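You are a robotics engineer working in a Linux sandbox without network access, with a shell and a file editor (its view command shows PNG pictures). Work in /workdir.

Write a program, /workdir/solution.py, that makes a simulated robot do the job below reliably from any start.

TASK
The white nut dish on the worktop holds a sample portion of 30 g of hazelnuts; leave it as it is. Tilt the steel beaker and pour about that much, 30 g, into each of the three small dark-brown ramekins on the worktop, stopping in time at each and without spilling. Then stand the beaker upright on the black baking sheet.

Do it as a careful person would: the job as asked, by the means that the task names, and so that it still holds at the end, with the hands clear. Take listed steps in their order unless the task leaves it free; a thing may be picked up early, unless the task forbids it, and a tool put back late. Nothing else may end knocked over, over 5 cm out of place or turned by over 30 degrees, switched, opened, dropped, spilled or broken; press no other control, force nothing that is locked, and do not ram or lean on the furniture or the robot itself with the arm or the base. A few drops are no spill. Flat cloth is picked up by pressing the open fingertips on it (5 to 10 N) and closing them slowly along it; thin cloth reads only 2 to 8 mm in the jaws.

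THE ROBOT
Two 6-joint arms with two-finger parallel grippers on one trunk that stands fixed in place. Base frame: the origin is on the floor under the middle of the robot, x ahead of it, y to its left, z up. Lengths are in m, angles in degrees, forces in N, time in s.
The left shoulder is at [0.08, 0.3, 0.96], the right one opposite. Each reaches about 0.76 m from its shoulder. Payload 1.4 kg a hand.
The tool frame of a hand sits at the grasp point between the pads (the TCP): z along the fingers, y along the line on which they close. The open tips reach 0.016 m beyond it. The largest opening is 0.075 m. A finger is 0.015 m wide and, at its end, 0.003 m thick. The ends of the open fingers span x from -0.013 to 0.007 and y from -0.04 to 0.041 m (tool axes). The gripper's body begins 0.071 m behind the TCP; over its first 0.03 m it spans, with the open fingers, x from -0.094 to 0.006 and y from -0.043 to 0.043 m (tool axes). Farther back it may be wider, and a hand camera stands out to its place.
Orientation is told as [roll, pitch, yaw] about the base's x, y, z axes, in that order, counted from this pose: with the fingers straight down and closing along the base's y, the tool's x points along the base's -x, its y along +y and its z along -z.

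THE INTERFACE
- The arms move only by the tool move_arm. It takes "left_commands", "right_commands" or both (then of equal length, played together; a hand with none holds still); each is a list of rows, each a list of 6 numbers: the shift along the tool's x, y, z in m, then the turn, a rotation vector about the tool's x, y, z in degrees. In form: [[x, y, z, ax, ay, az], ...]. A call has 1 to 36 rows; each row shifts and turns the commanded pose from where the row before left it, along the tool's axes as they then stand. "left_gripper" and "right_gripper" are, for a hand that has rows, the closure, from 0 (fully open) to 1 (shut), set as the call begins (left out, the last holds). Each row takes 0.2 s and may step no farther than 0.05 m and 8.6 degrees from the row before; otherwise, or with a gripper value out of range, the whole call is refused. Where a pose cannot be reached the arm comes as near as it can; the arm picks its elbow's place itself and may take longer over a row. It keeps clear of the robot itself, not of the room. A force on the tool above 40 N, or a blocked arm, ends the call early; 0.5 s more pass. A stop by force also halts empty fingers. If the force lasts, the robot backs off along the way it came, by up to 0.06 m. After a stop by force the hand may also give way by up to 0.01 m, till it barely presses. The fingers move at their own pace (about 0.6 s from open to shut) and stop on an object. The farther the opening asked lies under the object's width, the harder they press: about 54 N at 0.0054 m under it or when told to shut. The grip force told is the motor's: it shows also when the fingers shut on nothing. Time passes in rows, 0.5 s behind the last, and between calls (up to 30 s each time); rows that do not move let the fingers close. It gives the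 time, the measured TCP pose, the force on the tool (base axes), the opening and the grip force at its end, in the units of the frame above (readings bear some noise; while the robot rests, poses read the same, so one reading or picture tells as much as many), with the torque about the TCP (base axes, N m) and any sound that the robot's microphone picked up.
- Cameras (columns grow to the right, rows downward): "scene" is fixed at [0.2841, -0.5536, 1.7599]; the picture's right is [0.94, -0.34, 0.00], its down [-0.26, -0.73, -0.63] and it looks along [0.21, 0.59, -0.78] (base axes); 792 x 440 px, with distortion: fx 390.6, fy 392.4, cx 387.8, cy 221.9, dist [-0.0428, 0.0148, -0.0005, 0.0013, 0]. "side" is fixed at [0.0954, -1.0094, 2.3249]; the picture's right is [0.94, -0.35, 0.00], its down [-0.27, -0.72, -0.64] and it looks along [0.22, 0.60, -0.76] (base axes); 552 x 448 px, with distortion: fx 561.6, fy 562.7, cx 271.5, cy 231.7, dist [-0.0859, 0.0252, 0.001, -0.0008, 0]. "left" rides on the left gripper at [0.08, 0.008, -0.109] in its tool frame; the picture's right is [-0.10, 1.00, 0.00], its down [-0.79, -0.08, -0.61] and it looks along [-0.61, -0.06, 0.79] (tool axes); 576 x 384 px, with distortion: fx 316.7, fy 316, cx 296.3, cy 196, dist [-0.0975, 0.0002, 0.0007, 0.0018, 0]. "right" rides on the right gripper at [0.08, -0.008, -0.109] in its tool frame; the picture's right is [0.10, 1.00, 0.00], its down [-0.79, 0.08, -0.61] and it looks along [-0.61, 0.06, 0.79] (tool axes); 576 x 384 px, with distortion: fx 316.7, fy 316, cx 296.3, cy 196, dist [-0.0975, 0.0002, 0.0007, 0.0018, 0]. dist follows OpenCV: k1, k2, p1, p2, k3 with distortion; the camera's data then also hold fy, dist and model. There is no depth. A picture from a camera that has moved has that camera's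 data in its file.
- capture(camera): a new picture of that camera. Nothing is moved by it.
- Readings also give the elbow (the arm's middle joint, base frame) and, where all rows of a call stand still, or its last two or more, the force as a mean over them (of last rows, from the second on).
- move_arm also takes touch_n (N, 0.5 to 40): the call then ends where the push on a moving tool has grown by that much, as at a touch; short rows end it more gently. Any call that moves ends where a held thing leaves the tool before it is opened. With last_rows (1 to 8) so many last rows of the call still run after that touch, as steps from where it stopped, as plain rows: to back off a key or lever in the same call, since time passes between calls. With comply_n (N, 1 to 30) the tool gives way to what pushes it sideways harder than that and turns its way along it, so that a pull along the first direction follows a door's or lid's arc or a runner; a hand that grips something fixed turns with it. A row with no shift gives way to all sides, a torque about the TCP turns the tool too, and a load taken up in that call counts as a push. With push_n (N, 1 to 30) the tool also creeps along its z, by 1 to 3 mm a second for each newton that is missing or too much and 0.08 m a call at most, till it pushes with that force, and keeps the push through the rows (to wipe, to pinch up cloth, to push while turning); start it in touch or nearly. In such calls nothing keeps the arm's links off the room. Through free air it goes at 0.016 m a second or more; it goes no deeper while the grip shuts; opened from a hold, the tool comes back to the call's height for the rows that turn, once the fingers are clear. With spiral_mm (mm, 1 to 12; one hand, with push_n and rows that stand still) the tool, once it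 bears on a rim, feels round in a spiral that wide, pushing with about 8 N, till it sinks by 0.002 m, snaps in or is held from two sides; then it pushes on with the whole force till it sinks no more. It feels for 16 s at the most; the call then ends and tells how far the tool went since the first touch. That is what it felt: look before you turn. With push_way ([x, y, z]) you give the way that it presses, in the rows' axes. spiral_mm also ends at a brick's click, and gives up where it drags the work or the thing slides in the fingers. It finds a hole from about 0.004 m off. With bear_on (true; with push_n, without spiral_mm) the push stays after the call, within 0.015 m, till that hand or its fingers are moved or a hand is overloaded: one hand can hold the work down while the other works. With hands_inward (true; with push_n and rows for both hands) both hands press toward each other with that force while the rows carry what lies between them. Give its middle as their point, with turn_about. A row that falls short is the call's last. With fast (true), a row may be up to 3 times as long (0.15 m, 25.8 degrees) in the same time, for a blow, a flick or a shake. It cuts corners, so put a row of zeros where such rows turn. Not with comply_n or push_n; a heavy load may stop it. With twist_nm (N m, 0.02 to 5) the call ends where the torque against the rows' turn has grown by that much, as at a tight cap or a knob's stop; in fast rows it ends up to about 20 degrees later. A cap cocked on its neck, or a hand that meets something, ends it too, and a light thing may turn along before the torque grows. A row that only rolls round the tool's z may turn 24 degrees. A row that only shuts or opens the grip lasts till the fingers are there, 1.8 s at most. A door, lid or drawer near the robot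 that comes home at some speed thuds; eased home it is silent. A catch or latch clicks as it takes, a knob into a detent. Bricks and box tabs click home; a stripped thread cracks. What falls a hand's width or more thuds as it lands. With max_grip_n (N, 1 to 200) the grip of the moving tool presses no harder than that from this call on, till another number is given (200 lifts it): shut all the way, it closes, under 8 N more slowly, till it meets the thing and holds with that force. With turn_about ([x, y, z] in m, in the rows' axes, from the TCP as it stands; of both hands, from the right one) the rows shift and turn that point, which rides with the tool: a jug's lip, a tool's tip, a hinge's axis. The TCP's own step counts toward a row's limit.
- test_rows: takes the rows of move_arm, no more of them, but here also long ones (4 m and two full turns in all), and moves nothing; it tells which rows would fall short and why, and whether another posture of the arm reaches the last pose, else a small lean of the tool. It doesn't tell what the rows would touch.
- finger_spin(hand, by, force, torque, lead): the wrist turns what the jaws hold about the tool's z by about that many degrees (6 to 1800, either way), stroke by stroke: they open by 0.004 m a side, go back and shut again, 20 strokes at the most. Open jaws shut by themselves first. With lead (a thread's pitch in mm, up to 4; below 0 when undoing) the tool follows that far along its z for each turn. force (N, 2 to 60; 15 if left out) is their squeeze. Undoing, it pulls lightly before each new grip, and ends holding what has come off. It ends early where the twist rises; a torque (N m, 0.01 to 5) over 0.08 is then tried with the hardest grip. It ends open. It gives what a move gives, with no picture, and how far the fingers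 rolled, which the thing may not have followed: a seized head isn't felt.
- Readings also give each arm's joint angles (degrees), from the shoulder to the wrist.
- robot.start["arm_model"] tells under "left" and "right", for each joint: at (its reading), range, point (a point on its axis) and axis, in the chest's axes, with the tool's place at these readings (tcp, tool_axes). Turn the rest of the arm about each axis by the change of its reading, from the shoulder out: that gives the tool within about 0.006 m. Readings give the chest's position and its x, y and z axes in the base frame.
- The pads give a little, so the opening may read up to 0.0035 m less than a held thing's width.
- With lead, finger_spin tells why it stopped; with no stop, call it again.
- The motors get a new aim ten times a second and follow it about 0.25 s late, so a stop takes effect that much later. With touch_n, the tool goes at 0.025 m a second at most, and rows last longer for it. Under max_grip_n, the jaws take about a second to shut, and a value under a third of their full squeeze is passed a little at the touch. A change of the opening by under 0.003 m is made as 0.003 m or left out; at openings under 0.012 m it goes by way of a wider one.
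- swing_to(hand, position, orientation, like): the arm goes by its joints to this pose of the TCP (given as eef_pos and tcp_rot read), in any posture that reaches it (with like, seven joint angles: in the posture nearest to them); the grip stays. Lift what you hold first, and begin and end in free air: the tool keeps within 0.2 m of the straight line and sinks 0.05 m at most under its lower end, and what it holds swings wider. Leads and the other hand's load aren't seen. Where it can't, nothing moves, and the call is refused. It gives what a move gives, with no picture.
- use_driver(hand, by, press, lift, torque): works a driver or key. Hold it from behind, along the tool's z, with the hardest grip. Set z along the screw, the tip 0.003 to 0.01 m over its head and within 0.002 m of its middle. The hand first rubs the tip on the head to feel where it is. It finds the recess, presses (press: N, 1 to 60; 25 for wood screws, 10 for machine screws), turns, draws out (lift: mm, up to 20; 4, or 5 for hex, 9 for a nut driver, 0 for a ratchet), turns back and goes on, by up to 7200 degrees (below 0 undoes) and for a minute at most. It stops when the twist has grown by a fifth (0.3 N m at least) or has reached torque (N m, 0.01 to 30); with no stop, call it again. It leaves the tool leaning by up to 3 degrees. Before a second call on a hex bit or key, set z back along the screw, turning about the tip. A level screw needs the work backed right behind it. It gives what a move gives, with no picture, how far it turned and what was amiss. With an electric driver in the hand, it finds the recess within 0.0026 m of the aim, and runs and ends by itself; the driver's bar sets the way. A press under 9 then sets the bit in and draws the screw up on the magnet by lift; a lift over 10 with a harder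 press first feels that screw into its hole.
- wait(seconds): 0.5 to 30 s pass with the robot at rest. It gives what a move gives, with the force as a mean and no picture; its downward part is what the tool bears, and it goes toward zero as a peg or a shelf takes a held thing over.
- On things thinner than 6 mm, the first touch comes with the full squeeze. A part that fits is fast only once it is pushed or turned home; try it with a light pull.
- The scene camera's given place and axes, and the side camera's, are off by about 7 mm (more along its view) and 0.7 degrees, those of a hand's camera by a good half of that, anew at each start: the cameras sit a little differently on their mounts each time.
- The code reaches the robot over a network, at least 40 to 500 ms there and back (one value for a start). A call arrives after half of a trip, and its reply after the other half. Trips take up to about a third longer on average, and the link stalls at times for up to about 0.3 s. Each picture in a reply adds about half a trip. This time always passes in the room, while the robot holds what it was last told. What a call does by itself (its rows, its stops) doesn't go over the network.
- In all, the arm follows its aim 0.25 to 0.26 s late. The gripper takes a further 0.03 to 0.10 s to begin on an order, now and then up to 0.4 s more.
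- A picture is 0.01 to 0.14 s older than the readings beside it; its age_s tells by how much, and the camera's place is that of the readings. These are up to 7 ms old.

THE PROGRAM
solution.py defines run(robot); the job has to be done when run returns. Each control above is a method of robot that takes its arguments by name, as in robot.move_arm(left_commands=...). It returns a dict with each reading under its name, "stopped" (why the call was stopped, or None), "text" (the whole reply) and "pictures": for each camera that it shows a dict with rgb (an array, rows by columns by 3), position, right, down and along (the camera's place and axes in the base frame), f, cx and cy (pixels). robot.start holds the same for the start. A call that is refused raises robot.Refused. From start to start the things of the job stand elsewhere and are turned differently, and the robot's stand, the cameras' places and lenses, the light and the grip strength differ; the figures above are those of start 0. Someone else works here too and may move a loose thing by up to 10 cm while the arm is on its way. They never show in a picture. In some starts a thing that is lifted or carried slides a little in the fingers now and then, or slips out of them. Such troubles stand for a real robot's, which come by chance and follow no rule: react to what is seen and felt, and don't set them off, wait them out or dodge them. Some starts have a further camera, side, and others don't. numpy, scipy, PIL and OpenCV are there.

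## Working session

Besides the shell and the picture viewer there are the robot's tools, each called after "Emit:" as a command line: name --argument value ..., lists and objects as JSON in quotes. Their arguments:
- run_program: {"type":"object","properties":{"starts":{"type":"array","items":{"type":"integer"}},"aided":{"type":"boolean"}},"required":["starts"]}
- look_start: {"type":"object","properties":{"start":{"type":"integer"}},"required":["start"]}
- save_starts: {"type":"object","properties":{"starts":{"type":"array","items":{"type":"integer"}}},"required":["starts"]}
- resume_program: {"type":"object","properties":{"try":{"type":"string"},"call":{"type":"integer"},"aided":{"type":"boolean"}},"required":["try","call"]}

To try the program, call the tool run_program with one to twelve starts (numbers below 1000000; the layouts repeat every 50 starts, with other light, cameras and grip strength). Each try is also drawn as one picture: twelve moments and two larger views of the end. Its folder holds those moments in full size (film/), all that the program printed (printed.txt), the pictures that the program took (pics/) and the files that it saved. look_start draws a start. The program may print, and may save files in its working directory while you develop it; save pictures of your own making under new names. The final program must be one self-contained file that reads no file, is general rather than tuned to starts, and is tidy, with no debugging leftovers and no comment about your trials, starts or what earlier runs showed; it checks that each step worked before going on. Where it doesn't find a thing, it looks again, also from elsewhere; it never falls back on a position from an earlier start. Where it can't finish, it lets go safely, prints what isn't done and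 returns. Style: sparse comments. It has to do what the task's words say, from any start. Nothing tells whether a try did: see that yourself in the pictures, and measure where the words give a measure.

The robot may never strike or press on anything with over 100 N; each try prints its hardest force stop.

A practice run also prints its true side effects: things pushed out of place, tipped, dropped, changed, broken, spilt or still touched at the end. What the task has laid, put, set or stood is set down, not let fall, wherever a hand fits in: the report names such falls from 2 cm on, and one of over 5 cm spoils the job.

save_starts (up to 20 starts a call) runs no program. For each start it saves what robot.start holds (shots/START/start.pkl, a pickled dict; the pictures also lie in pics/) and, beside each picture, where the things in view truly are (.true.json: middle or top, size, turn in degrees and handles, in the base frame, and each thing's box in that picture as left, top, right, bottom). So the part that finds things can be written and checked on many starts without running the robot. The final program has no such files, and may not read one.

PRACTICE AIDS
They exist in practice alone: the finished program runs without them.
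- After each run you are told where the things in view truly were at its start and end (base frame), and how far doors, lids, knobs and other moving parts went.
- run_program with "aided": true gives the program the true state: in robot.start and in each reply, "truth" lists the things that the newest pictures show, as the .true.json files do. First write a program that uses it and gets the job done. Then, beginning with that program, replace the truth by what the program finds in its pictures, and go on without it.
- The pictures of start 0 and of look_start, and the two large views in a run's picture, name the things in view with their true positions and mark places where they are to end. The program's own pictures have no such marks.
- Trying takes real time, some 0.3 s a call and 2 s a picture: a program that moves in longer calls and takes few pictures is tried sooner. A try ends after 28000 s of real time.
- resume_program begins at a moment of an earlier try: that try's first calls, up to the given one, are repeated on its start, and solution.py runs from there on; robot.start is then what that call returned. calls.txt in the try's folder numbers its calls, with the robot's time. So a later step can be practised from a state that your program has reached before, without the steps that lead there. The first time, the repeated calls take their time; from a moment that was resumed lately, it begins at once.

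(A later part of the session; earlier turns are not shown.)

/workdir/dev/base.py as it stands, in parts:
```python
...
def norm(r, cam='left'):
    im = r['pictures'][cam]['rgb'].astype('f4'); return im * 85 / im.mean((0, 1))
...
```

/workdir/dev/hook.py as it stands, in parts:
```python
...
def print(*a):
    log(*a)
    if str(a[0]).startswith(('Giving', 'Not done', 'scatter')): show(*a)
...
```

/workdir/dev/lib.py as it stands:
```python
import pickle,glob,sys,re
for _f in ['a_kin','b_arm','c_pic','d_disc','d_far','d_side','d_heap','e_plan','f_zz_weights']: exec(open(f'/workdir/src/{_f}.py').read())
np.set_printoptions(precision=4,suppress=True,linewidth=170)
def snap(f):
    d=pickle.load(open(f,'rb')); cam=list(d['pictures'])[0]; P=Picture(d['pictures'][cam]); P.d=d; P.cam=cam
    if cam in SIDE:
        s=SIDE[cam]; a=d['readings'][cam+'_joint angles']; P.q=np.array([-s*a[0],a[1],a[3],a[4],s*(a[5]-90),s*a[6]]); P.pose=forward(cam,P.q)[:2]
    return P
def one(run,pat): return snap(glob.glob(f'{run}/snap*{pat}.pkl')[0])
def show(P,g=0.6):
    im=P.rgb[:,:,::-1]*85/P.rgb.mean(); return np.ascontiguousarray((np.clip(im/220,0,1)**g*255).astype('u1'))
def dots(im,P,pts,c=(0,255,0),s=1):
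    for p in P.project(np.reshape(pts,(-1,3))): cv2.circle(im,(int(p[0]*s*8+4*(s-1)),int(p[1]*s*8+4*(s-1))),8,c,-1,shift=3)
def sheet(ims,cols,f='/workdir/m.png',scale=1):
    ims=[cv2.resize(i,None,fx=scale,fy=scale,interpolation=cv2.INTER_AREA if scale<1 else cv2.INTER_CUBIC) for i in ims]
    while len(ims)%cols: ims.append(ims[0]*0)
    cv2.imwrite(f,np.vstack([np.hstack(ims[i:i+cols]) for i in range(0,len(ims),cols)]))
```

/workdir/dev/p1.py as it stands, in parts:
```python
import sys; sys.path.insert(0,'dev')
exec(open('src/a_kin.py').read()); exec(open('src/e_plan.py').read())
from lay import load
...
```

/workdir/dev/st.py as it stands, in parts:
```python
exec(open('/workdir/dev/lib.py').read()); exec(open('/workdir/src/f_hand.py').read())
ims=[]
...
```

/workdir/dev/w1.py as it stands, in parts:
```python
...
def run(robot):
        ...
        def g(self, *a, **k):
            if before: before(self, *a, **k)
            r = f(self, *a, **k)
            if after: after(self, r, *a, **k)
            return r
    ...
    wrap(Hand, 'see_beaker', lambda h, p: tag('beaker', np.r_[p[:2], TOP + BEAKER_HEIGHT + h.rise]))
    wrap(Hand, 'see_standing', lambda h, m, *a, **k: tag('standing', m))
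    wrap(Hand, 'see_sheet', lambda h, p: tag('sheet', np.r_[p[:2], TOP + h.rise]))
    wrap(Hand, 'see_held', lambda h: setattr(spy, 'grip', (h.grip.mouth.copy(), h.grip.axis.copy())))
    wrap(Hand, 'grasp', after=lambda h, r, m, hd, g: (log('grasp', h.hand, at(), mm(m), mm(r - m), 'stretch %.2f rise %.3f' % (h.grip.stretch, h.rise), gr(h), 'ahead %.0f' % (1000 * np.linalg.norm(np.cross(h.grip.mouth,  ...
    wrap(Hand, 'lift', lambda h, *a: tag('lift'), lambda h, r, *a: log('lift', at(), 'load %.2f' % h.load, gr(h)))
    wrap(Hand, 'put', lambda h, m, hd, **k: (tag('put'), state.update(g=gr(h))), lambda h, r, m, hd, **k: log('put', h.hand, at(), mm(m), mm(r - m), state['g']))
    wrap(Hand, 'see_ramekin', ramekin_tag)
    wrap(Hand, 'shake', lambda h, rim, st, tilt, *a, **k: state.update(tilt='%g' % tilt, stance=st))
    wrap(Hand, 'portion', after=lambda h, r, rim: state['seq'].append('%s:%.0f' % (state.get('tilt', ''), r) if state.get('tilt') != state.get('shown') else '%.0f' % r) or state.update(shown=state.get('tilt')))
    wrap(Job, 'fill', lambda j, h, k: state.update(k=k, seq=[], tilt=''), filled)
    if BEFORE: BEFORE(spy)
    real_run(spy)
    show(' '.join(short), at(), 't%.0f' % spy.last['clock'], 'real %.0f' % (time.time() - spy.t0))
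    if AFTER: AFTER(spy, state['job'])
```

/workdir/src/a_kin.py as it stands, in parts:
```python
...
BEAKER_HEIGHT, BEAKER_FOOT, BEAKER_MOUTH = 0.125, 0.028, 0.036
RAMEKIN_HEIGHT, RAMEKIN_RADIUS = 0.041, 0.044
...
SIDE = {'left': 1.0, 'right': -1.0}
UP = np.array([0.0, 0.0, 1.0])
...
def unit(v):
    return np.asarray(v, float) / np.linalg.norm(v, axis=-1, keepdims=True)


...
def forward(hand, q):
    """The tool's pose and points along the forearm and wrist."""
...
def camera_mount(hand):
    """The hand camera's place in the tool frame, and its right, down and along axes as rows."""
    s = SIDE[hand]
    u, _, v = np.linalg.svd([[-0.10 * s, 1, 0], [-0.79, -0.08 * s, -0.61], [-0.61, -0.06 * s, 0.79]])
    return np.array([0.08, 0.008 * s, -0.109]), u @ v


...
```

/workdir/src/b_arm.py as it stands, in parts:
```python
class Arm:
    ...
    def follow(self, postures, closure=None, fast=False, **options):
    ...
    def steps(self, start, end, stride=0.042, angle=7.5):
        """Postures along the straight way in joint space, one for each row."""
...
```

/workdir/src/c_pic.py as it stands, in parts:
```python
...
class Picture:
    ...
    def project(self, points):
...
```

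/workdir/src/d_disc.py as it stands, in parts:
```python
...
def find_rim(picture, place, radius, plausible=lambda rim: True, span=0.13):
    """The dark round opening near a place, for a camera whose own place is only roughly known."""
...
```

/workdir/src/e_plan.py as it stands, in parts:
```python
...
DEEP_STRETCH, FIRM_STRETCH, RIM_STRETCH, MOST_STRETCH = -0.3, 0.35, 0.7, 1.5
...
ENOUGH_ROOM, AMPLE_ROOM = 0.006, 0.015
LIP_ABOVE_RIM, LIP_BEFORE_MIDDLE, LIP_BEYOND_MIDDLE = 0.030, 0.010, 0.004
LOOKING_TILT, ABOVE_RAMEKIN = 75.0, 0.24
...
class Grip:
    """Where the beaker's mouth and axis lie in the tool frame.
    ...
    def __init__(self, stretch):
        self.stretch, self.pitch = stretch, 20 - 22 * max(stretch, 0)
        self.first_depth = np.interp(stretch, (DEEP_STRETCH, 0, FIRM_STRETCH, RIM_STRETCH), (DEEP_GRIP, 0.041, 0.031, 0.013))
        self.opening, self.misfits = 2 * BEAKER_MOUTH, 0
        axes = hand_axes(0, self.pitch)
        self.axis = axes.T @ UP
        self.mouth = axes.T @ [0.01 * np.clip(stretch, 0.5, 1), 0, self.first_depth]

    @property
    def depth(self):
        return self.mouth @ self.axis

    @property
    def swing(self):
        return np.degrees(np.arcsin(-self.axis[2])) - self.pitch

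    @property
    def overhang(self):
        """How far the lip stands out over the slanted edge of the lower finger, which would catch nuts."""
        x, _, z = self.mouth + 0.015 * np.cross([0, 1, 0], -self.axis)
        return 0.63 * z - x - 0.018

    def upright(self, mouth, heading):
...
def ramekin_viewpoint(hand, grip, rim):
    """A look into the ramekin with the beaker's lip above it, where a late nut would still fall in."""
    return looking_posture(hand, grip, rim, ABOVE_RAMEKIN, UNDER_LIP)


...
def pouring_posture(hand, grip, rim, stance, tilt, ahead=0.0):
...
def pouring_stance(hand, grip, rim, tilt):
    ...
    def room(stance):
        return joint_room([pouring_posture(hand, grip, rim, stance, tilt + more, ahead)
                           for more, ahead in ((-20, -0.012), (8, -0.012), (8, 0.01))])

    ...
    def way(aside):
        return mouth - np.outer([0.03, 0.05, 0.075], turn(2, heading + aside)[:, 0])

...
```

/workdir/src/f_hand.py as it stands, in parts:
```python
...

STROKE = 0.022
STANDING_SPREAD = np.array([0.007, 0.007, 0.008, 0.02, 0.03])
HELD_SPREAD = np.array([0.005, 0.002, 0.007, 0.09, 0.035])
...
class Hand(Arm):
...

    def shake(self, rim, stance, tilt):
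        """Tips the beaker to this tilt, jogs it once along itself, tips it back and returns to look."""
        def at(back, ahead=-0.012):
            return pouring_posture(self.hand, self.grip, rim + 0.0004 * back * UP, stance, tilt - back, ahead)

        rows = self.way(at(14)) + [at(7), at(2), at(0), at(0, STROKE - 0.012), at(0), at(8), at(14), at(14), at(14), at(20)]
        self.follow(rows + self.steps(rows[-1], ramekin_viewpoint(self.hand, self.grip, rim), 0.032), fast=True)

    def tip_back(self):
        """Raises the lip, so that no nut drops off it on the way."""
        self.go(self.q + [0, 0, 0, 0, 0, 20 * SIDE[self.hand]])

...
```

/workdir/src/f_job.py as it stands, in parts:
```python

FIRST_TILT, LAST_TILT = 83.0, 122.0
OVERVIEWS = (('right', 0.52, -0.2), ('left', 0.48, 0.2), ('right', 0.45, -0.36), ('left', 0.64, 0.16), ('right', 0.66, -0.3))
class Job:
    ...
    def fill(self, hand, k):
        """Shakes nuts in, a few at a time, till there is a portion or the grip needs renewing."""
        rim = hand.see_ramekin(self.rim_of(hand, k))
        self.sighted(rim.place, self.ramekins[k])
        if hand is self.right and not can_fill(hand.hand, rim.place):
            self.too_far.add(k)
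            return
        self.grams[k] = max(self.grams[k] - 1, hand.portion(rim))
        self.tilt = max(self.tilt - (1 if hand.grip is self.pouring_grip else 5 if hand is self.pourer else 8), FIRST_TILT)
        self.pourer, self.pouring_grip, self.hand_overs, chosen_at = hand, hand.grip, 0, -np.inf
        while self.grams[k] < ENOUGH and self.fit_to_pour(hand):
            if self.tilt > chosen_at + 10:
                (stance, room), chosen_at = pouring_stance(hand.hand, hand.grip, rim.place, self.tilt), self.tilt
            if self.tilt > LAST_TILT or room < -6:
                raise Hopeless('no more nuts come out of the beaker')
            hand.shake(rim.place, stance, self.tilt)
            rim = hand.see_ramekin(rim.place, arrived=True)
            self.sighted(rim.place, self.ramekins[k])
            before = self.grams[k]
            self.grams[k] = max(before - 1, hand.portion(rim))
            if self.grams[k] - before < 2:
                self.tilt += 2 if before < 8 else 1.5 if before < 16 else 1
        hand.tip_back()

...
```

View /workdir/m.png

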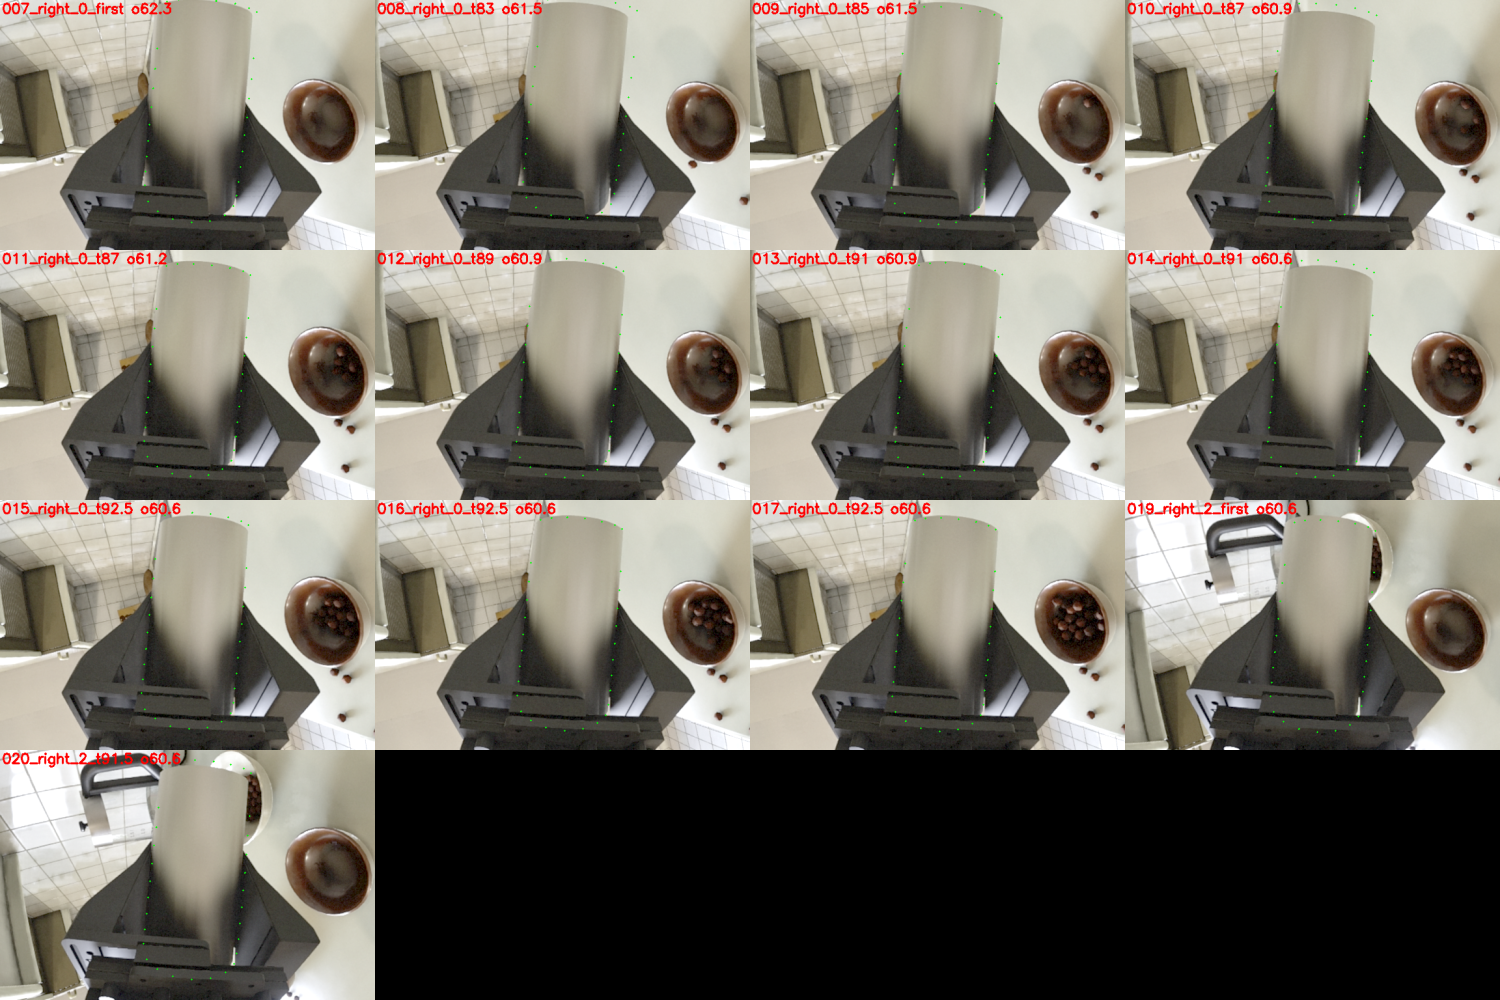

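```bash
cd /workdir && cat src/c_pic.py src/d_disc.py src/d_side.py; cat > dev/t3.py <<'E'
exec(open('/workdir/dev/lib.py').read())
run=sys.argv[1]
for f in sorted(glob.glob(f'/workdir/runs/{run}/snap*')):
    n=int(f.split('snap_')[1][:3])
    if not int(sys.argv[2])<=n<=int(sys.argv[3]): continue
    P=snap(f)
    if P.cam not in SIDE: continue
    e=P.d['extra']; g=P.d.get('grip'); r=find_rim(P,np.array(e),RAMEKIN_RADIUS) if re.search(r'_\d_',f.split('snap_')[1]) else None
    print(f.split('snap_')[1][:-4].ljust(22),P.d['call'],'o%.1f'%(1000*P.d['readings'][P.cam+'_opening']),P.q.round(0),(1000*np.array(e)).round(), None if r is None else ((1000*r.place).round(),round(r.quality,2),round(1000*np.linalg.norm(P.eye-r.place))), None if g is None else ((1000*g[0]).round(),g[1].round(2)))
E
python dev/t3.py 030_start3 4 20
```

```text
# Seeing.

class Picture:
    def __init__(self, data):
        self.rgb = np.asarray(data['rgb'], np.float32)
        self.eye = np.array(data['position'], float)
        self.axes = np.array([data['right'], data['down'], data['along']], float)
        self.focal = np.array([data['f'], data.get('fy', data['f'])])
        self.middle = np.array([data['cx'], data['cy']])
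        self.dist = data.get('dist', [0] * 5)

    def project(self, points):
        seen = (np.asarray(points) - self.eye) @ self.axes.T
        depth = np.maximum(seen[..., 2], 1e-3)
        x, y = seen[..., 0] / depth, seen[..., 1] / depth
        k1, k2, p1, p2, k3 = self.dist
        r2 = x * x + y * y
        gain = 1 + r2 * (k1 + r2 * (k2 + r2 * k3))
        bent = np.stack([x * gain + 2 * p1 * x * y + p2 * (r2 + 2 * x * x),
                         y * gain + p1 * (r2 + 2 * y * y) + 2 * p2 * x * y], -1)
        return np.where(r2[..., None] < 2.2, bent * self.focal + self.middle, -1e3)

    def sample(self, points, image=None):
        """Colours at a 2-D array of points; NaN outside the picture."""
        pixels = self.project(points).astype(np.float32)
        return cv2.remap(self.rgb if image is None else image, pixels, None, cv2.INTER_LINEAR,
                         borderValue=(np.nan,) * 3)


def grid(xs, ys, z):
    x, y = np.meshgrid(xs, ys, indexing='ij')
    return np.stack([x, y, np.full_like(x, z)], -1)


def worktop_colour(picture, place, span=0.15):
    offsets = np.linspace(-span, span, 60)
    colours = picture.sample(grid(place[0] + offsets, place[1] + offsets, TOP)).reshape(-1, 3)
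    colours = colours[np.isfinite(colours[:, 0])]
    if len(colours) < 50:
        return np.median(picture.rgb, (0, 1))
    return np.median(colours[colours[:, 1] > 0.5 * np.percentile(colours[:, 1], 80)], 0)


def tones(picture, place):
    """An image of three layers: dark-or-brown (0 to 1), and darkness and redness against the worktop."""
    ratio = np.log((picture.rgb / worktop_colour(picture, place) + 0.05) / 1.05).astype(np.float32)
    dark, red = -ratio.mean(-1), cv2.GaussianBlur(ratio[..., 0] - ratio[..., 1:].mean(-1), (0, 0), 0.7)
    return np.dstack([np.tanh(np.maximum(dark - 0.15, 0) + np.maximum(red, 0) / 0.4), dark, red])


def disc_scores(layer, radius):
    """For each cell, how fully the layer falls off at this radius (in cells) around it."""
    pad = int(radius) + 6
    padded = np.pad(layer, pad, constant_values=np.nan)

    def ring(distance, angle):
        i, j = pad + int(round(distance * np.cos(angle))), pad + int(round(distance * np.sin(angle)))
        return padded[i:i + layer.shape[0], j:j + layer.shape[1]]

    return np.mean([np.nan_to_num(ring(radius - 1.7, a) - np.minimum(ring(radius + 1, a), ring(radius + 2, a)))
                    for a in np.arange(36) * np.pi / 18], 0)


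class Rim:
    """A level rim as one picture shows it: an ellipse in the plane where it was sought."""
    ANGLES = np.arange(72) * np.pi / 36
    WAYS = np.stack([np.cos(ANGLES), np.sin(ANGLES), 0 * ANGLES], 1)
    TERMS = np.stack([ANGLES * 0 + 1, np.cos(ANGLES), np.sin(ANGLES), np.cos(2 * ANGLES), np.sin(2 * ANGLES)], 1)

    def __init__(self, picture, layers, middle, size, radius):
        self.picture, self.middle = picture, np.array(middle, float)
        self.shape = np.array([size, 0, 0, 0, 0])
        for spread in (0.07, 0.015):
            self.fit(layers, spread * size)
        ray = self.middle - picture.eye
        heading = 2 * np.arctan2(ray[1], ray[0])
        across = self.shape[0] - self.shape[3] * np.cos(heading) - self.shape[4] * np.sin(heading)
        self.place = picture.eye + ray * radius / across

    def fit(self, layers, spread):
        radii = self.shape[0] * np.arange(0.6, 1.4, 0.005)
        seen = self.picture.sample(self.middle + radii[:, None] * self.WAYS[:, None], layers)
        fall = np.nan_to_num(np.roll(seen, 4, 1) - np.roll(seen, -4, 1))
        edge = np.clip(fall[..., 0] / 0.4, 0, 1) + 0.5 * np.clip(fall[..., 1] / 0.6 - 0.2, 0, 1)
        edge[:, :4] = edge[:, -4:] = 0

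        def cells(shapes):
            return np.clip(np.rint((shapes @ self.TERMS.T - radii[0]) / (radii[1] - radii[0])), 6, 153).astype(int)

        dice, rows = np.random.default_rng(0), np.arange(72)
        for narrowing in (1, 0.5, 0.25):
            shapes = self.shape + dice.normal(size=(6000, 5)) * spread * narrowing * [1, 1, 1, 0.5, 0.5]
            soft = cv2.GaussianBlur(edge, (0, 1), 1 + 3 * narrowing)
            self.shape = shapes[soft[rows, cells(shapes)].sum(1).argmax()]
        window = cells(self.shape)[:, None] + np.arange(-6, 7)
        weights = edge[rows[:, None], window] ** 2 + 1e-6
        found, clear = (weights * radii[window]).sum(1) / weights.sum(1), np.minimum(weights.max(1), 1)
        self.shape = least_squares(lambda s: np.r_[(self.TERMS @ s - found) * clear, 0.3 * s[3:]], self.shape,
                                   loss='cauchy', f_scale=0.0005, x_scale=0.001).x
        self.quality = np.mean((clear > 0.25) & (np.abs(self.TERMS @ self.shape - found) < 0.0012))
        self.middle[:2] += self.shape[1:3]
        self.shape[1:3] = 0


def find_rim(picture, place, radius, plausible=lambda rim: True, span=0.13):
    """The dark round opening near a place, for a camera whose own place is only roughly known."""
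    layers = tones(picture, place)
    offsets = np.arange(-span, span, 0.002)
    cells = grid(place[0] + offsets, place[1] + offsets, place[2])
    layer = picture.sample(cells, layers)[..., 0]
    sizes = radius * np.arange(0.82, 1.27, 0.05)
    scores = np.array([disc_scores(layer, size / 0.002) for size in sizes]) - 2 * distance(cells, place)
    for _ in range(4):
        k, i, j = np.unravel_index(scores.argmax(), scores.shape)
        rim = Rim(picture, layers, cells[i, j], sizes[k], radius)
        if rim.quality > 0.55 and abs(rim.place[2] - place[2]) < 0.06 and plausible(rim):
            return rim
        scores[:, distance(cells, cells[i, j]) < 0.02] = -1
    return None


def outline(eye, mouth, axis):
    """Points on the beaker's two sides and on the near parts of its lip and foot, for any number of poses."""
    mouth, axis = mouth[..., None, :], axis[..., None, :]
    depths, bends = np.linspace(0.004, 0.11, 36)[:, None], np.linspace(-1.1, 1.1, 27)[:, None]
    ray = eye - mouth - ((eye - mouth) * axis).sum(-1, keepdims=True) * axis
    toward, across, radii = unit(ray), np.cross(axis, unit(ray)), beaker_radius(depths)
    sine = np.minimum(radii / np.linalg.norm(ray, axis=-1, keepdims=True), 1)
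    line, half = mouth - depths * axis + radii * sine * toward, radii * np.sqrt(1 - sine ** 2) * across
    arc = np.cos(bends) * toward + np.sin(bends) * across
    return line - half, line + half, mouth + BEAKER_MOUTH * arc, mouth - BEAKER_HEIGHT * axis + BEAKER_FOOT * arc


def fit_beaker(picture, mouth, axis, spread, gripper):
    """The mouth and axis that best explain the beaker's outline, and a score up to 1.

    The spread is how far they may be from those given: three shifts (toward the camera, across, along the axis)
    and two leans (toward, across)."""
    slope = cv2.Sobel(np.log(picture.rgb + 12), cv2.CV_32F, 1, 0)
    fine, coarse = (np.abs(cv2.GaussianBlur(slope, (0, 0), width, sigmaY=1.5)).mean(-1) for width in (0.9, 2.5))
    sides = np.tanh(np.maximum(fine - coarse, 0) / 0.08)  # the edges of highlights are soft
    rise = cv2.Sobel(cv2.blur(np.log(picture.rgb.mean(-1) + 20), (5, 1)), cv2.CV_32F, 0, 1)
    ends = np.tanh(np.abs(cv2.GaussianBlur(rise, (0, 0), 1) - cv2.GaussianBlur(rise, (0, 0), 4)) / 0.2)
    ends[cv2.dilate(gripper.astype(np.uint8), np.ones((7, 15), np.uint8)) > 0] = 0.3
    across = unit(np.cross(axis, picture.eye - mouth))
    frame = np.array([np.cross(across, axis), across, axis])

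    def poses(guesses):
        axes = unit(axis + guesses[..., 3:] @ frame[:2])
        return mouth + guesses[..., :3] @ frame + 0.04 * (axes - axis), axes

    dice, best = np.random.default_rng(0), np.zeros((1, 5))
    for narrowing, blur in ((1, 2.5), (0.4, 1.5), (0.2, 1), (0.1, 0.6), (0.04, 0.6)):
        guesses = (best + dice.normal(size=(6000 // len(best), len(best), 5)) * spread * narrowing).reshape(-1, 5)
        parts = np.stack([np.nan_to_num(picture.sample(points, cv2.GaussianBlur(edges, (0, 0), blur)), nan=0.3).mean(1)
                          for points, edges in zip(outline(picture.eye, *poses(guesses)), (sides, sides, ends, ends))], 1)
        order = np.argsort(0.02 * ((guesses / spread) ** 2).sum(1) - parts @ [1, 1, 0.8, 0.6])
        best = guesses[order[:40]]
    mouth, axis = poses(best[0])
    left, right = outline(picture.eye, mouth, axis)[:2]
    bands = picture.sample(np.linspace(left, right, 9)[2:-2, 3:], ends)
    contrast = np.nan_to_num(np.tanh(picture.sample(np.array([left, right]), fine) / 0.22), nan=0.3).mean()
    return mouth, axis, (2 * contrast + parts[order[0], 2]) / 3 - np.nan_to_num(bands - 0.15).mean()


def gripper_mask(pictures):
    """The pixels that are dark in all these pictures of a hand camera."""
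    return np.max([p.rgb.mean(-1) / np.percentile(p.rgb, 70) for p in pictures], 0) < 0.42


def fingertip_offset(picture, gripper, position, axes):
    """How far along the tool's y the picture shows the open fingertips from where they should be."""
    shifts, ups = np.arange(-0.012, 0.012, 0.00025), np.arange(-0.02, 0.02, 0.0005)
    tips = []
    for side in (-1, 1):
        x, y = np.meshgrid(ups, side * 0.039 + shifts, indexing='ij')
        dark = picture.sample(position + np.stack([x, y, 0 * x + 0.016], -1) @ axes.T, gripper.astype(np.float32)) > 0.5
        rows = np.flatnonzero(dark.any(1))
        if len(rows) < 10 or rows[-1] == len(ups) - 1:
            return 0.0
        tips.append(shifts[np.nonzero(dark[rows[-1] - 5:rows[-1] + 1])[1]].mean())
    return np.mean(tips) if abs(tips[0] - tips[1]) < 0.011 else 0.0
004_right_standing     10 o75.1 [ 21.   6. 120. -15. -12.  -5.] [ 593. -145. 1037.] None NoneTraceback (most recent call last):
  File "/workdir/dev/t3.py", line 9, in <module>
    print(f.split('snap_')[1][:-4].ljust(22),P.d['call'],'o%.1f'%(1000*P.d['readings'][P.cam+'_opening']),P.q.round(0),(1000*np.array(e)).round(), None if r is None else ((1000*r.place).round(),round(r.quality,2),round(1000*np.linalg.norm(P.eye-r.place))), None if g is None else ((1000*g[0]).round(),g[1].round(2)))
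                                                                                                                        ~~~~^~~~~~~~~~~~
TypeError: unsupported operand type(s) for *: 'int' and 'NoneType'
```

```bash
cd /workdir && sed -i 's/None if g is None else/None if g is None or g[0] is None else/; s/None if r is None else ((1000\*r.place)/None if r is None else ((1000*r.place)/' dev/t3.py && sed -i "s/(1000\*np.array(e)).round()/None if e is None else (1000*np.array(e)).round()/" dev/t3.py && python dev/t3.py 030_start3 4 20
```

```text
004_right_standing     10 o75.1 [ 21.   6. 120. -15. -12.  -5.] [ 593. -145. 1037.] None None
005_right_lift         17 o66.1 [18. 14. 96.  2. -9. -4.] None None (array([-53.,   0., -13.]), array([-0.94,  0.  , -0.34]))
006_right_0_first      19 o62.3 [48. 50. 42. 19.  1. 81.] [531. 218. 958.] (array([528., 206., 970.]), np.float64(1.0), 219) (array([-55.,  -1., -13.]), array([-0.95,  0.  , -0.32]))
007_right_0_first      21 o62.3 [47. 51. 36. 26.  1. 82.] [531. 218. 958.] (array([530., 204., 969.]), np.float64(1.0), 237) (array([-54.,   2., -10.]), array([-0.96,  0.  , -0.29]))
008_right_0_t83        23 o61.5 [47. 50. 35. 26.  1. 81.] [530. 204. 969.] (array([527., 207., 970.]), np.float64(1.0), 250) (array([-55.,   1.,  -9.]), array([-0.96,  0.  , -0.27]))
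009_right_0_t85        25 o61.5 [47. 47. 44. 19.  1. 81.] [527. 207. 970.] (array([527., 207., 970.]), np.float64(1.0), 240) (array([-58.,  -1.,  -9.]), array([-0.96,  0.  , -0.27]))
010_right_0_t87        27 o60.9 [47. 47. 45. 18.  1. 81.] [527. 207. 970.] (array([524., 216., 962.]), np.float64(1.0), 251) (array([-57.,  -0.,  -8.]), array([-0.96,  0.  , -0.27]))
011_right_0_t87        29 o61.2 [48. 49. 43. 18.  1. 81.] [524. 216. 962.] (array([527., 207., 970.]), np.float64(1.0), 227) (array([-60.,   1., -11.]), array([-0.94,  0.  , -0.33]))
012_right_0_t89        31 o60.9 [47. 47. 45. 18.  1. 81.] [527. 207. 970.] (array([527., 208., 970.]), np.float64(1.0), 241) (array([-59.,   1., -13.]), array([-0.93,  0.  , -0.36]))
013_right_0_t91        33 o60.9 [47. 47. 45. 18.  1. 81.] [527. 208. 970.] (array([527., 208., 970.]), np.float64(1.0), 238) (array([-60.,   2., -13.]), array([-0.94,  0.  , -0.35]))
014_right_0_t91        35 o60.6 [47. 47. 45. 18.  1. 81.] [527. 208. 970.] (array([525., 216., 962.]), np.float64(0.99), 249) (array([-60.,   1., -13.]), array([-0.93,  0.  , -0.36]))
015_right_0_t92.5      37 o60.6 [47. 48. 45. 18.  1. 81.] [525. 216. 962.] (array([527., 207., 970.]), np.float64(1.0), 225) (array([-62.,   1., -14.]), array([-0.93,  0.  , -0.37]))
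016_right_0_t92.5      39 o60.6 [47. 47. 44. 19.  1. 81.] [527. 207. 970.] (array([528., 207., 970.]), np.float64(1.0), 237) (array([-63.,   2., -14.]), array([-0.93,  0.  , -0.38]))
017_right_0_t92.5      41 o60.6 [47. 46. 46. 18.  0. 81.] [528. 207. 970.] (array([528., 207., 969.]), np.float64(1.0), 237) (array([-63.,   3., -15.]), array([-0.92,  0.  , -0.38]))
018_right_0_t92.5      42 o60.6 [47. 46. 46. 18.  0. 81.] [528. 207. 970.] (array([528., 207., 969.]), np.float64(0.99), 237) (array([-63.,   3., -15.]), array([-0.92,  0.  , -0.38]))
019_right_2_first      45 o60.6 [30. 48. 38. 32. -0. 83.] [624.  30. 958.] (array([622.,  34., 956.]), np.float64(1.0), 247) (array([-62.,   3., -15.]), array([-0.92,  0.  , -0.38]))
020_right_2_t91.5      47 o60.6 [31. 48. 38. 32.  0. 83.] [622.  34. 956.] (array([623.,  28., 964.]), np.float64(0.96), 231) (array([-60.,   2., -16.]), array([-0.92,  0.  , -0.4 ]))
```

```bash
cd /workdir && sed -n 15,26p runs/030_start3/calls.txt | cut -c1-260; cat dev/x3.py | head -40; python - <<'E'
exec(open('/workdir/dev/lib.py').read())
ims=[]
for n in ('007','008','009','010'):
    P=snap(glob.glob(f'runs/030_start3/snap_{n}*')[0]); i=show(P,.5); ims.append(np.ascontiguousarray(i[90:384,380:576])); print(P.d['pictures'][P.cam].get('age_s'))
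sheet(ims,4,scale=1.9)
E
```

```text
15 27.4 s move_arm
16 29.7 s move_arm
17 30.2 s capture
18 35.8 s move_arm
19 36.3 s capture
20 38.5 s move_arm
21 39.0 s capture
22 44.5 s move_arm
23 45.0 s capture
24 50.5 s move_arm
25 51.0 s capture
26 56.2 s move_arm
def run(robot):
    robot.start.setdefault('pictures', {})
    A = Arm(robot, 'left'); A.load = .33; A.restart(); last = {}
    take = A.take
    A.take = lambda r: (last.update(r), take(r))
    path = A.way(looking_posture('left', Grip(0), np.array([.628, .216, .97])))
    try:
        for k in range(0, len(path), 2):
            A.follow(path[k:k + 2]); show(k + 2, 'o %.1f F %.0f' % (1000 * A.opening, last['left_grip_force']), end=' | ')
        for k in range(3):
            A.follow([A.q] * 5); show('o %.1f F %.0f' % (1000 * A.opening, last['left_grip_force']), end=' | ')
    except Trouble as t: show(t, 'o %.1f' % (1000 * A.opening))
0.017
0.017
0.02
0.033
```

View /workdir/m.png

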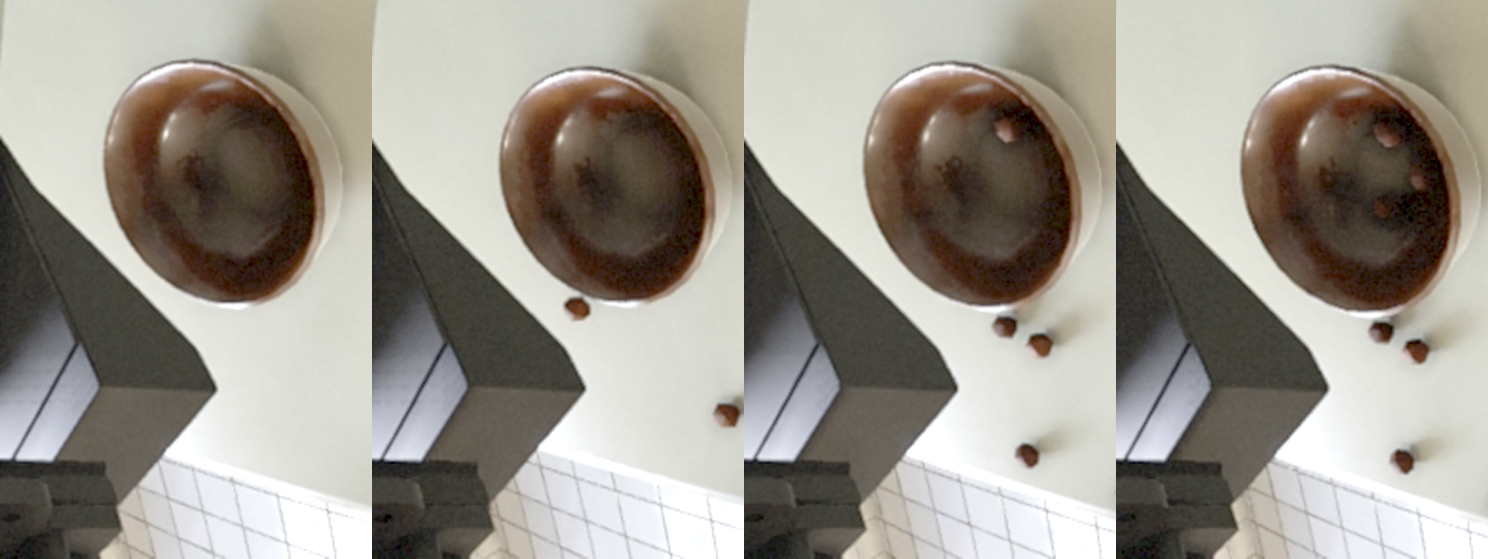

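```bash
cd /workdir && python - <<'E'
exec(open('/workdir/dev/lib.py').read())
def ground(P,px,z):
    from scipy.optimize import least_squares
    return np.r_[least_squares(lambda v:P.project(np.r_[v,z])-px,P.eye[:2]+P.axes[2][:2]*.2).x,z]
for n in ('007','008','009','012'):
    P=snap(glob.glob(f'runs/030_start3/snap_{n}*')[0]); p,A=P.pose; m,a=P.d['grip']; ax=A@a; way=unit(ax*[1,1,0]); side=np.cross(UP,way)
    rim=np.array([.528,.207,.970]); lip=p+A@m-BEAKER_MOUTH*unit(UP-ax[2]*ax)
    F=np.array([way,side,UP]); print(n,'tilt',np.degrees(np.arccos(ax[2])).round(1),'way',way.round(2),'lip',(1000*F@(lip-rim)).round(),'eye',(1000*F@(P.eye-rim)).round(),'tcp',(1000*F@(p-rim)).round(),'elev',np.degrees(np.arcsin(unit(P.eye-rim)[2])).round())
    if n=='009':
        for px in ((1005,326),(1040,346),(1027,456)):
            q=np.array([380+(px[0]-745)/1.9,90+px[1]/1.9]); print('  nut',(1000*F@(ground(P,q,.935)-rim)).round())
for hand in ('right','left'):
  for lt in (75,70,65,60):
    LOOKING_TILT=lt; g=Grip(DEEP_STRETCH); rim=np.array([.55,.05*-SIDE[hand],.961]); q=ramekin_viewpoint(hand,g,rim); p,A,_=forward(hand,q); ax=A@g.axis; way=unit(ax*[1,1,0]); F=np.array([way,np.cross(UP,way),UP]); eye=p+A@camera_mount(hand)[0]
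    lip=p+A@g.mouth-BEAKER_MOUTH*unit(UP-ax[2]*ax); print(hand,lt,q.round(),'lip',(1000*F@(lip-rim)).round(),'elev',np.degrees(np.arcsin(unit(eye-rim)[2])).round())
E
```

```text
007 tilt 75.8 way [-0.87  0.5   0.  ] lip [ 18.  10. 105.] eye [-103.  132.  170.] tcp [-45.  15. 130.] elev 45.0
008 tilt 76.1 way [-0.86  0.51  0.  ] lip [ 17.  12. 117.] eye [-105.  134.  183.] tcp [-46.  17. 142.] elev 47.0
009 tilt 76.0 way [-0.86  0.51  0.  ] lip [ 23.  11. 113.] eye [-101.  136.  170.] tcp [-42.  17. 135.] elev 45.0
  nut [ 72.   8. -35.]
  nut [ 71.  24. -35.]
  nut [127.  33. -35.]
012 tilt 75.0 way [-0.91  0.42  0.  ] lip [ 27.  13. 116.] eye [-88. 144. 171.] tcp [-42.  21. 139.] elev 45.0
right 75 [36. 30. 67. 21. -0. 83.] lip [ 17.  -5. 115.] elev 51.0
right 70 [34. 30. 67. 21.  1. 78.] lip [  7.  -2. 116.] elev 47.0
right 65 [32. 30. 68. 20.  3. 73.] lip [ -4.   1. 116.] elev 43.0
right 60 [31. 30. 69. 19.  4. 68.] lip [-14.   3. 115.] elev 39.0
left 75 [-36.  30.  67.  21.   0. -83.] lip [ 17.   5. 115.] elev 51.0
left 70 [-34.  30.  67.  21.  -1. -78.] lip [  7.   2. 116.] elev 47.0
left 65 [-32.  30.  68.  20.  -3. -73.] lip [ -4.  -1. 116.] elev 43.0
left 60 [-31.  30.  69.  19.  -4. -68.] lip [-14.  -3. 115.] elev 39.0
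```

```bash
cd /workdir && cat dev/w2.py dev/scatter.py; ls learn; cat dev/smoke.py | head -30
```

```text
def AFTER(spy, job):
    if not job.holder and job.ramekins is not None and not job.unfilled:
        job.left.leave(); scatter_all(spy, job.ramekins + job.shift)


def scatter_all(robot, places):
    """practice only: empties the ramekins one by one with the left hand, to count what they held"""
    h = 'left'; A = Arm(robot, h); A.take(robot.last); A.restart()
    places = [np.array(p[:2]) for p in places]; x = min(p[0] for p in places) + 0.07
    order = sorted(range(len(places)), key=lambda k: np.hypot(*(places[k] - [.06, .3])))
    for n, k in enumerate(order):
        rim = at_height(places[k], TOP + RAMEKIN_HEIGHT)
        A.load = 0; A.go(READY, looking_posture(h, None, rim, 24), closure=0.55); robot.tag = 'grab%d' % k
        r = find_rim(A.picture(), rim, RAMEKIN_RADIUS)
        if r is None: print('scatter: not found', k); continue
        rim = r.place; hd = bearing(h, rim)
        for pitch in (45, 40, 35, 30):
            R = hand_axes(hd, pitch); wall = rim + 0.04 * R[:, 1] - 0.008 * UP
            if joint_room(inverse(h, wall + .04 * UP, R)) > 0: break
        A.go(inverse(h, wall + .1 * UP, R), inverse(h, wall + .04 * UP, R)); A.settle(); A.go(inverse(h, wall, R), stride=.015); A.follow([A.q] * 3, closure=1.0)
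        A.load = .15; held = A.opening
        try:
            A.go(inverse(h, wall + .14 * UP - .04 * R[:, 2], R), stride=.03)
            def at(y, p, roll, z=1.13): return inverse(h, np.array([x, y, z]), hand_axes(bearing(h, [x, y]), p, -roll))
            if n:
                y0 = (0.60, 0.26)[n - 1]
                A.go(at(y0, pitch - 15, 0), at(y0, pitch - 25, 45))
                A.go(at(y0 - .05, pitch - 32, 75), at(y0 - .13, pitch - 45, 110), at(y0 - .16, -17, 116), stride=.02, angle=6); A.follow([A.q] * 4)
                A.go(at(y0 - .16, 10, 0, 1.2))
            A.go(inverse(h, np.array([.06, .72, 1.14]), hand_axes(90, 40)))
            A.go(np.array([90, 20, 40, -55, 0, 0.])); A.go(np.array([90, 20, 70, 50, 0, 0.])); A.follow([A.q] * 3, closure=0.0)
            if n:
                A.load = 0; t = np.array([x, y0 - .13, TOP]); eye, cam = camera_mount(h)
                for p in (110, 100, 90, 80, 70):
                    R = hand_axes(bearing(h, t), p); q = inverse(h, t - R @ (eye + .33 * unit(np.array([0, -.25, 1]) @ cam)), R)
                    if joint_room(q) > 0: break
                A.go(q); robot.tag = 'count%d' % k; robot.extra = t; A.picture()
        except Trouble as e: print('scatter', k, e)
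        if not .001 < held < .02: print('scatter: bad grip', k, held)
P.json
a.log
a.pkl
a0.pkl
b.log
b.pkl
build.py
dose.py
empties.pkl
ev.py
fit.py
g1.log
g2.log
gen.py
heap_head.py
look.py
net.py
real.py
synth.py
train.py
x1.npy
x2.npy
y1.npz
y2.npz
zoom.py
"""runs solution.py against an ideal arm and the pictures of an earlier run, only to catch plain programming errors"""
import sys,os,glob,pickle,numpy as np
run=sys.argv[1]; S={}; exec(open('/workdir/solution.py').read(),S); os.makedirs('/tmp/smoke',exist_ok=True); os.chdir('/tmp/smoke')
for f in glob.glob('*'): os.remove(f)
from scipy.spatial.transform import Rotation
class R:
    class Refused(Exception): pass
    def __init__(s):
        s.start=pickle.load(open('/workdir/shots/%d/start.pkl'%(int(run.split('start')[1])%50),'rb')); s.t=s.start['truth']=pickle.load(open(sorted(glob.glob(f'/workdir/runs/{run}/snap_*'))[0],'rb')).get('truth') or []
        s.fs=sorted(glob.glob(f'/workdir/runs/{run}/snap_*'),key=lambda f:int(f.split('snap_')[1].split('_')[0])); s.st={k:v for k,v in s.start.items() if k not in('pictures','truth')}; s.n=0
        s.pose={h:S['forward'](h,S['Arm'](s,h).measured)[:2] for h in('left','right')}
    def reply(s):
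        s.n+=1
        if s.n>int(sys.argv[2]): print('smoke: enough'); os._exit(0)
        for h,(p,A) in s.pose.items():
            S['LEAST_BEND']=5; q=S['inverse'](h,p,A); S['LEAST_BEND']=20; g=S['SIDE'][h]; s.st[h+'_joint angles']=[-g*q[0],q[1],0,q[2],q[3],90+g*q[4],g*q[5]]
        return dict(s.st,stopped=None,text='',pictures={})
    def move_arm(s,**a):
        for h in s.pose:
            for r in a.get(h+'_commands',[]): p,A=s.pose[h]; s.pose[h]=p+A@r[:3],A@Rotation.from_rotvec(r[3:],degrees=True).as_matrix()
            if h+'_gripper' in a: s.st[h+'_opening']=.0635 if a[h+'_gripper']>.9 else .075
        return s.reply()
    def wait(s,**a): return s.reply()
    def swing_to(s,**a): return s.reply()
    def capture(s,camera):
        s.reply(); f=next((f for f in s.fs if '_%s_'%camera in f),None)
        if f is None: return dict(pictures={camera:s.start['pictures'][camera]},truth=s.t)
        s.fs.remove(f); d=pickle.load(open(f,'rb')); return dict(pictures=d['pictures'],truth=d.get('truth') or [])
S['run'](R()); print('smoke: ended')
```

```bash
cd /workdir && cp -r src old/src_030 && python - <<'E'
import re
p='src/f_hand.py'; s=open(p).read()
old=s[s.index("    def shake("):s.index("    def tip_back(")]
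new='''    def shake(self, rim, stance, tilt):
        """Tips the beaker to this tilt, jogs it once along itself as it tips back, and returns to look."""
        def at(back, ahead=0.0):
            return pouring_posture(self.hand, self.grip, rim + 0.0004 * back * UP, stance, tilt - back, ahead)

        rows = self.way(at(16)) + [at(7), at(0), at(2, STROKE), at(14), at(18), at(18), at(18), at(22)]
        viewpoint = ramekin_viewpoint(self.hand, self.grip, rim)
        rows += self.steps(rows[-1], viewpoint, 0.032)
        self.follow(rows[:-1] + [rows[-2] + share * (viewpoint - rows[-2]) for share in (0.6, 0.9, 1)], fast=True)

'''
s=s.replace(old,new).replace("STROKE = 0.022\n","")
open(p,'w').write(s)
p='src/e_plan.py'; s=open(p).read()
s=s.replace("LIP_ABOVE_RIM, LIP_BEFORE_MIDDLE, LIP_BEYOND_MIDDLE = 0.030, 0.010, 0.004","LIP_ABOVE_RIM, LIP_BEFORE_MIDDLE, LIP_BEYOND_MIDDLE, STROKE = 0.030, 0.024, 0.004, 0.027")
s=s.replace("((-20, -0.012), (8, -0.012), (8, 0.01))","((-22, 0), (8, 0), (6, STROKE))")
s=s.replace('''    @property
    def overhang(self):''','''    @property
    def lost_tilt(self):
        """How much less the beaker tilts in a pour for having swung."""
        return 0.55 * self.swing

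    @property
    def overhang(self):''')
open(p,'w').write(s)
p='src/f_job.py'; s=open(p).read()
s=s.replace('''        self.tilt = max(self.tilt - (1 if hand.grip is self.pouring_grip else 5 if hand is self.pourer else 8), FIRST_TILT)
''','''        if self.pouring_grip not in (None, hand.grip):
            self.tilt += hand.grip.lost_tilt - self.pouring_grip.lost_tilt - (4 if hand is self.pourer else 9)
        self.tilt = max(self.tilt - 1, FIRST_TILT)
''').replace("FIRST_TILT, LAST_TILT = 83.0, 122.0","FIRST_TILT, LAST_TILT = 84.0, 125.0")
open(p,'w').write(s)
E
sed -i "s/state.update(tilt='%g' % tilt, stance=st)/state.update(tilt='%g' % round(tilt, 1), stance=st)/" dev/w1.py
cat > dev/w3.py <<'E'
ENOUGH = 36
E
dev/mk.sh dev/hook.py dev/w1.py dev/w3.py && python -u dev/smoke.py 029_start33 60 | tail -5
```

```text
built
smoke: enough
```

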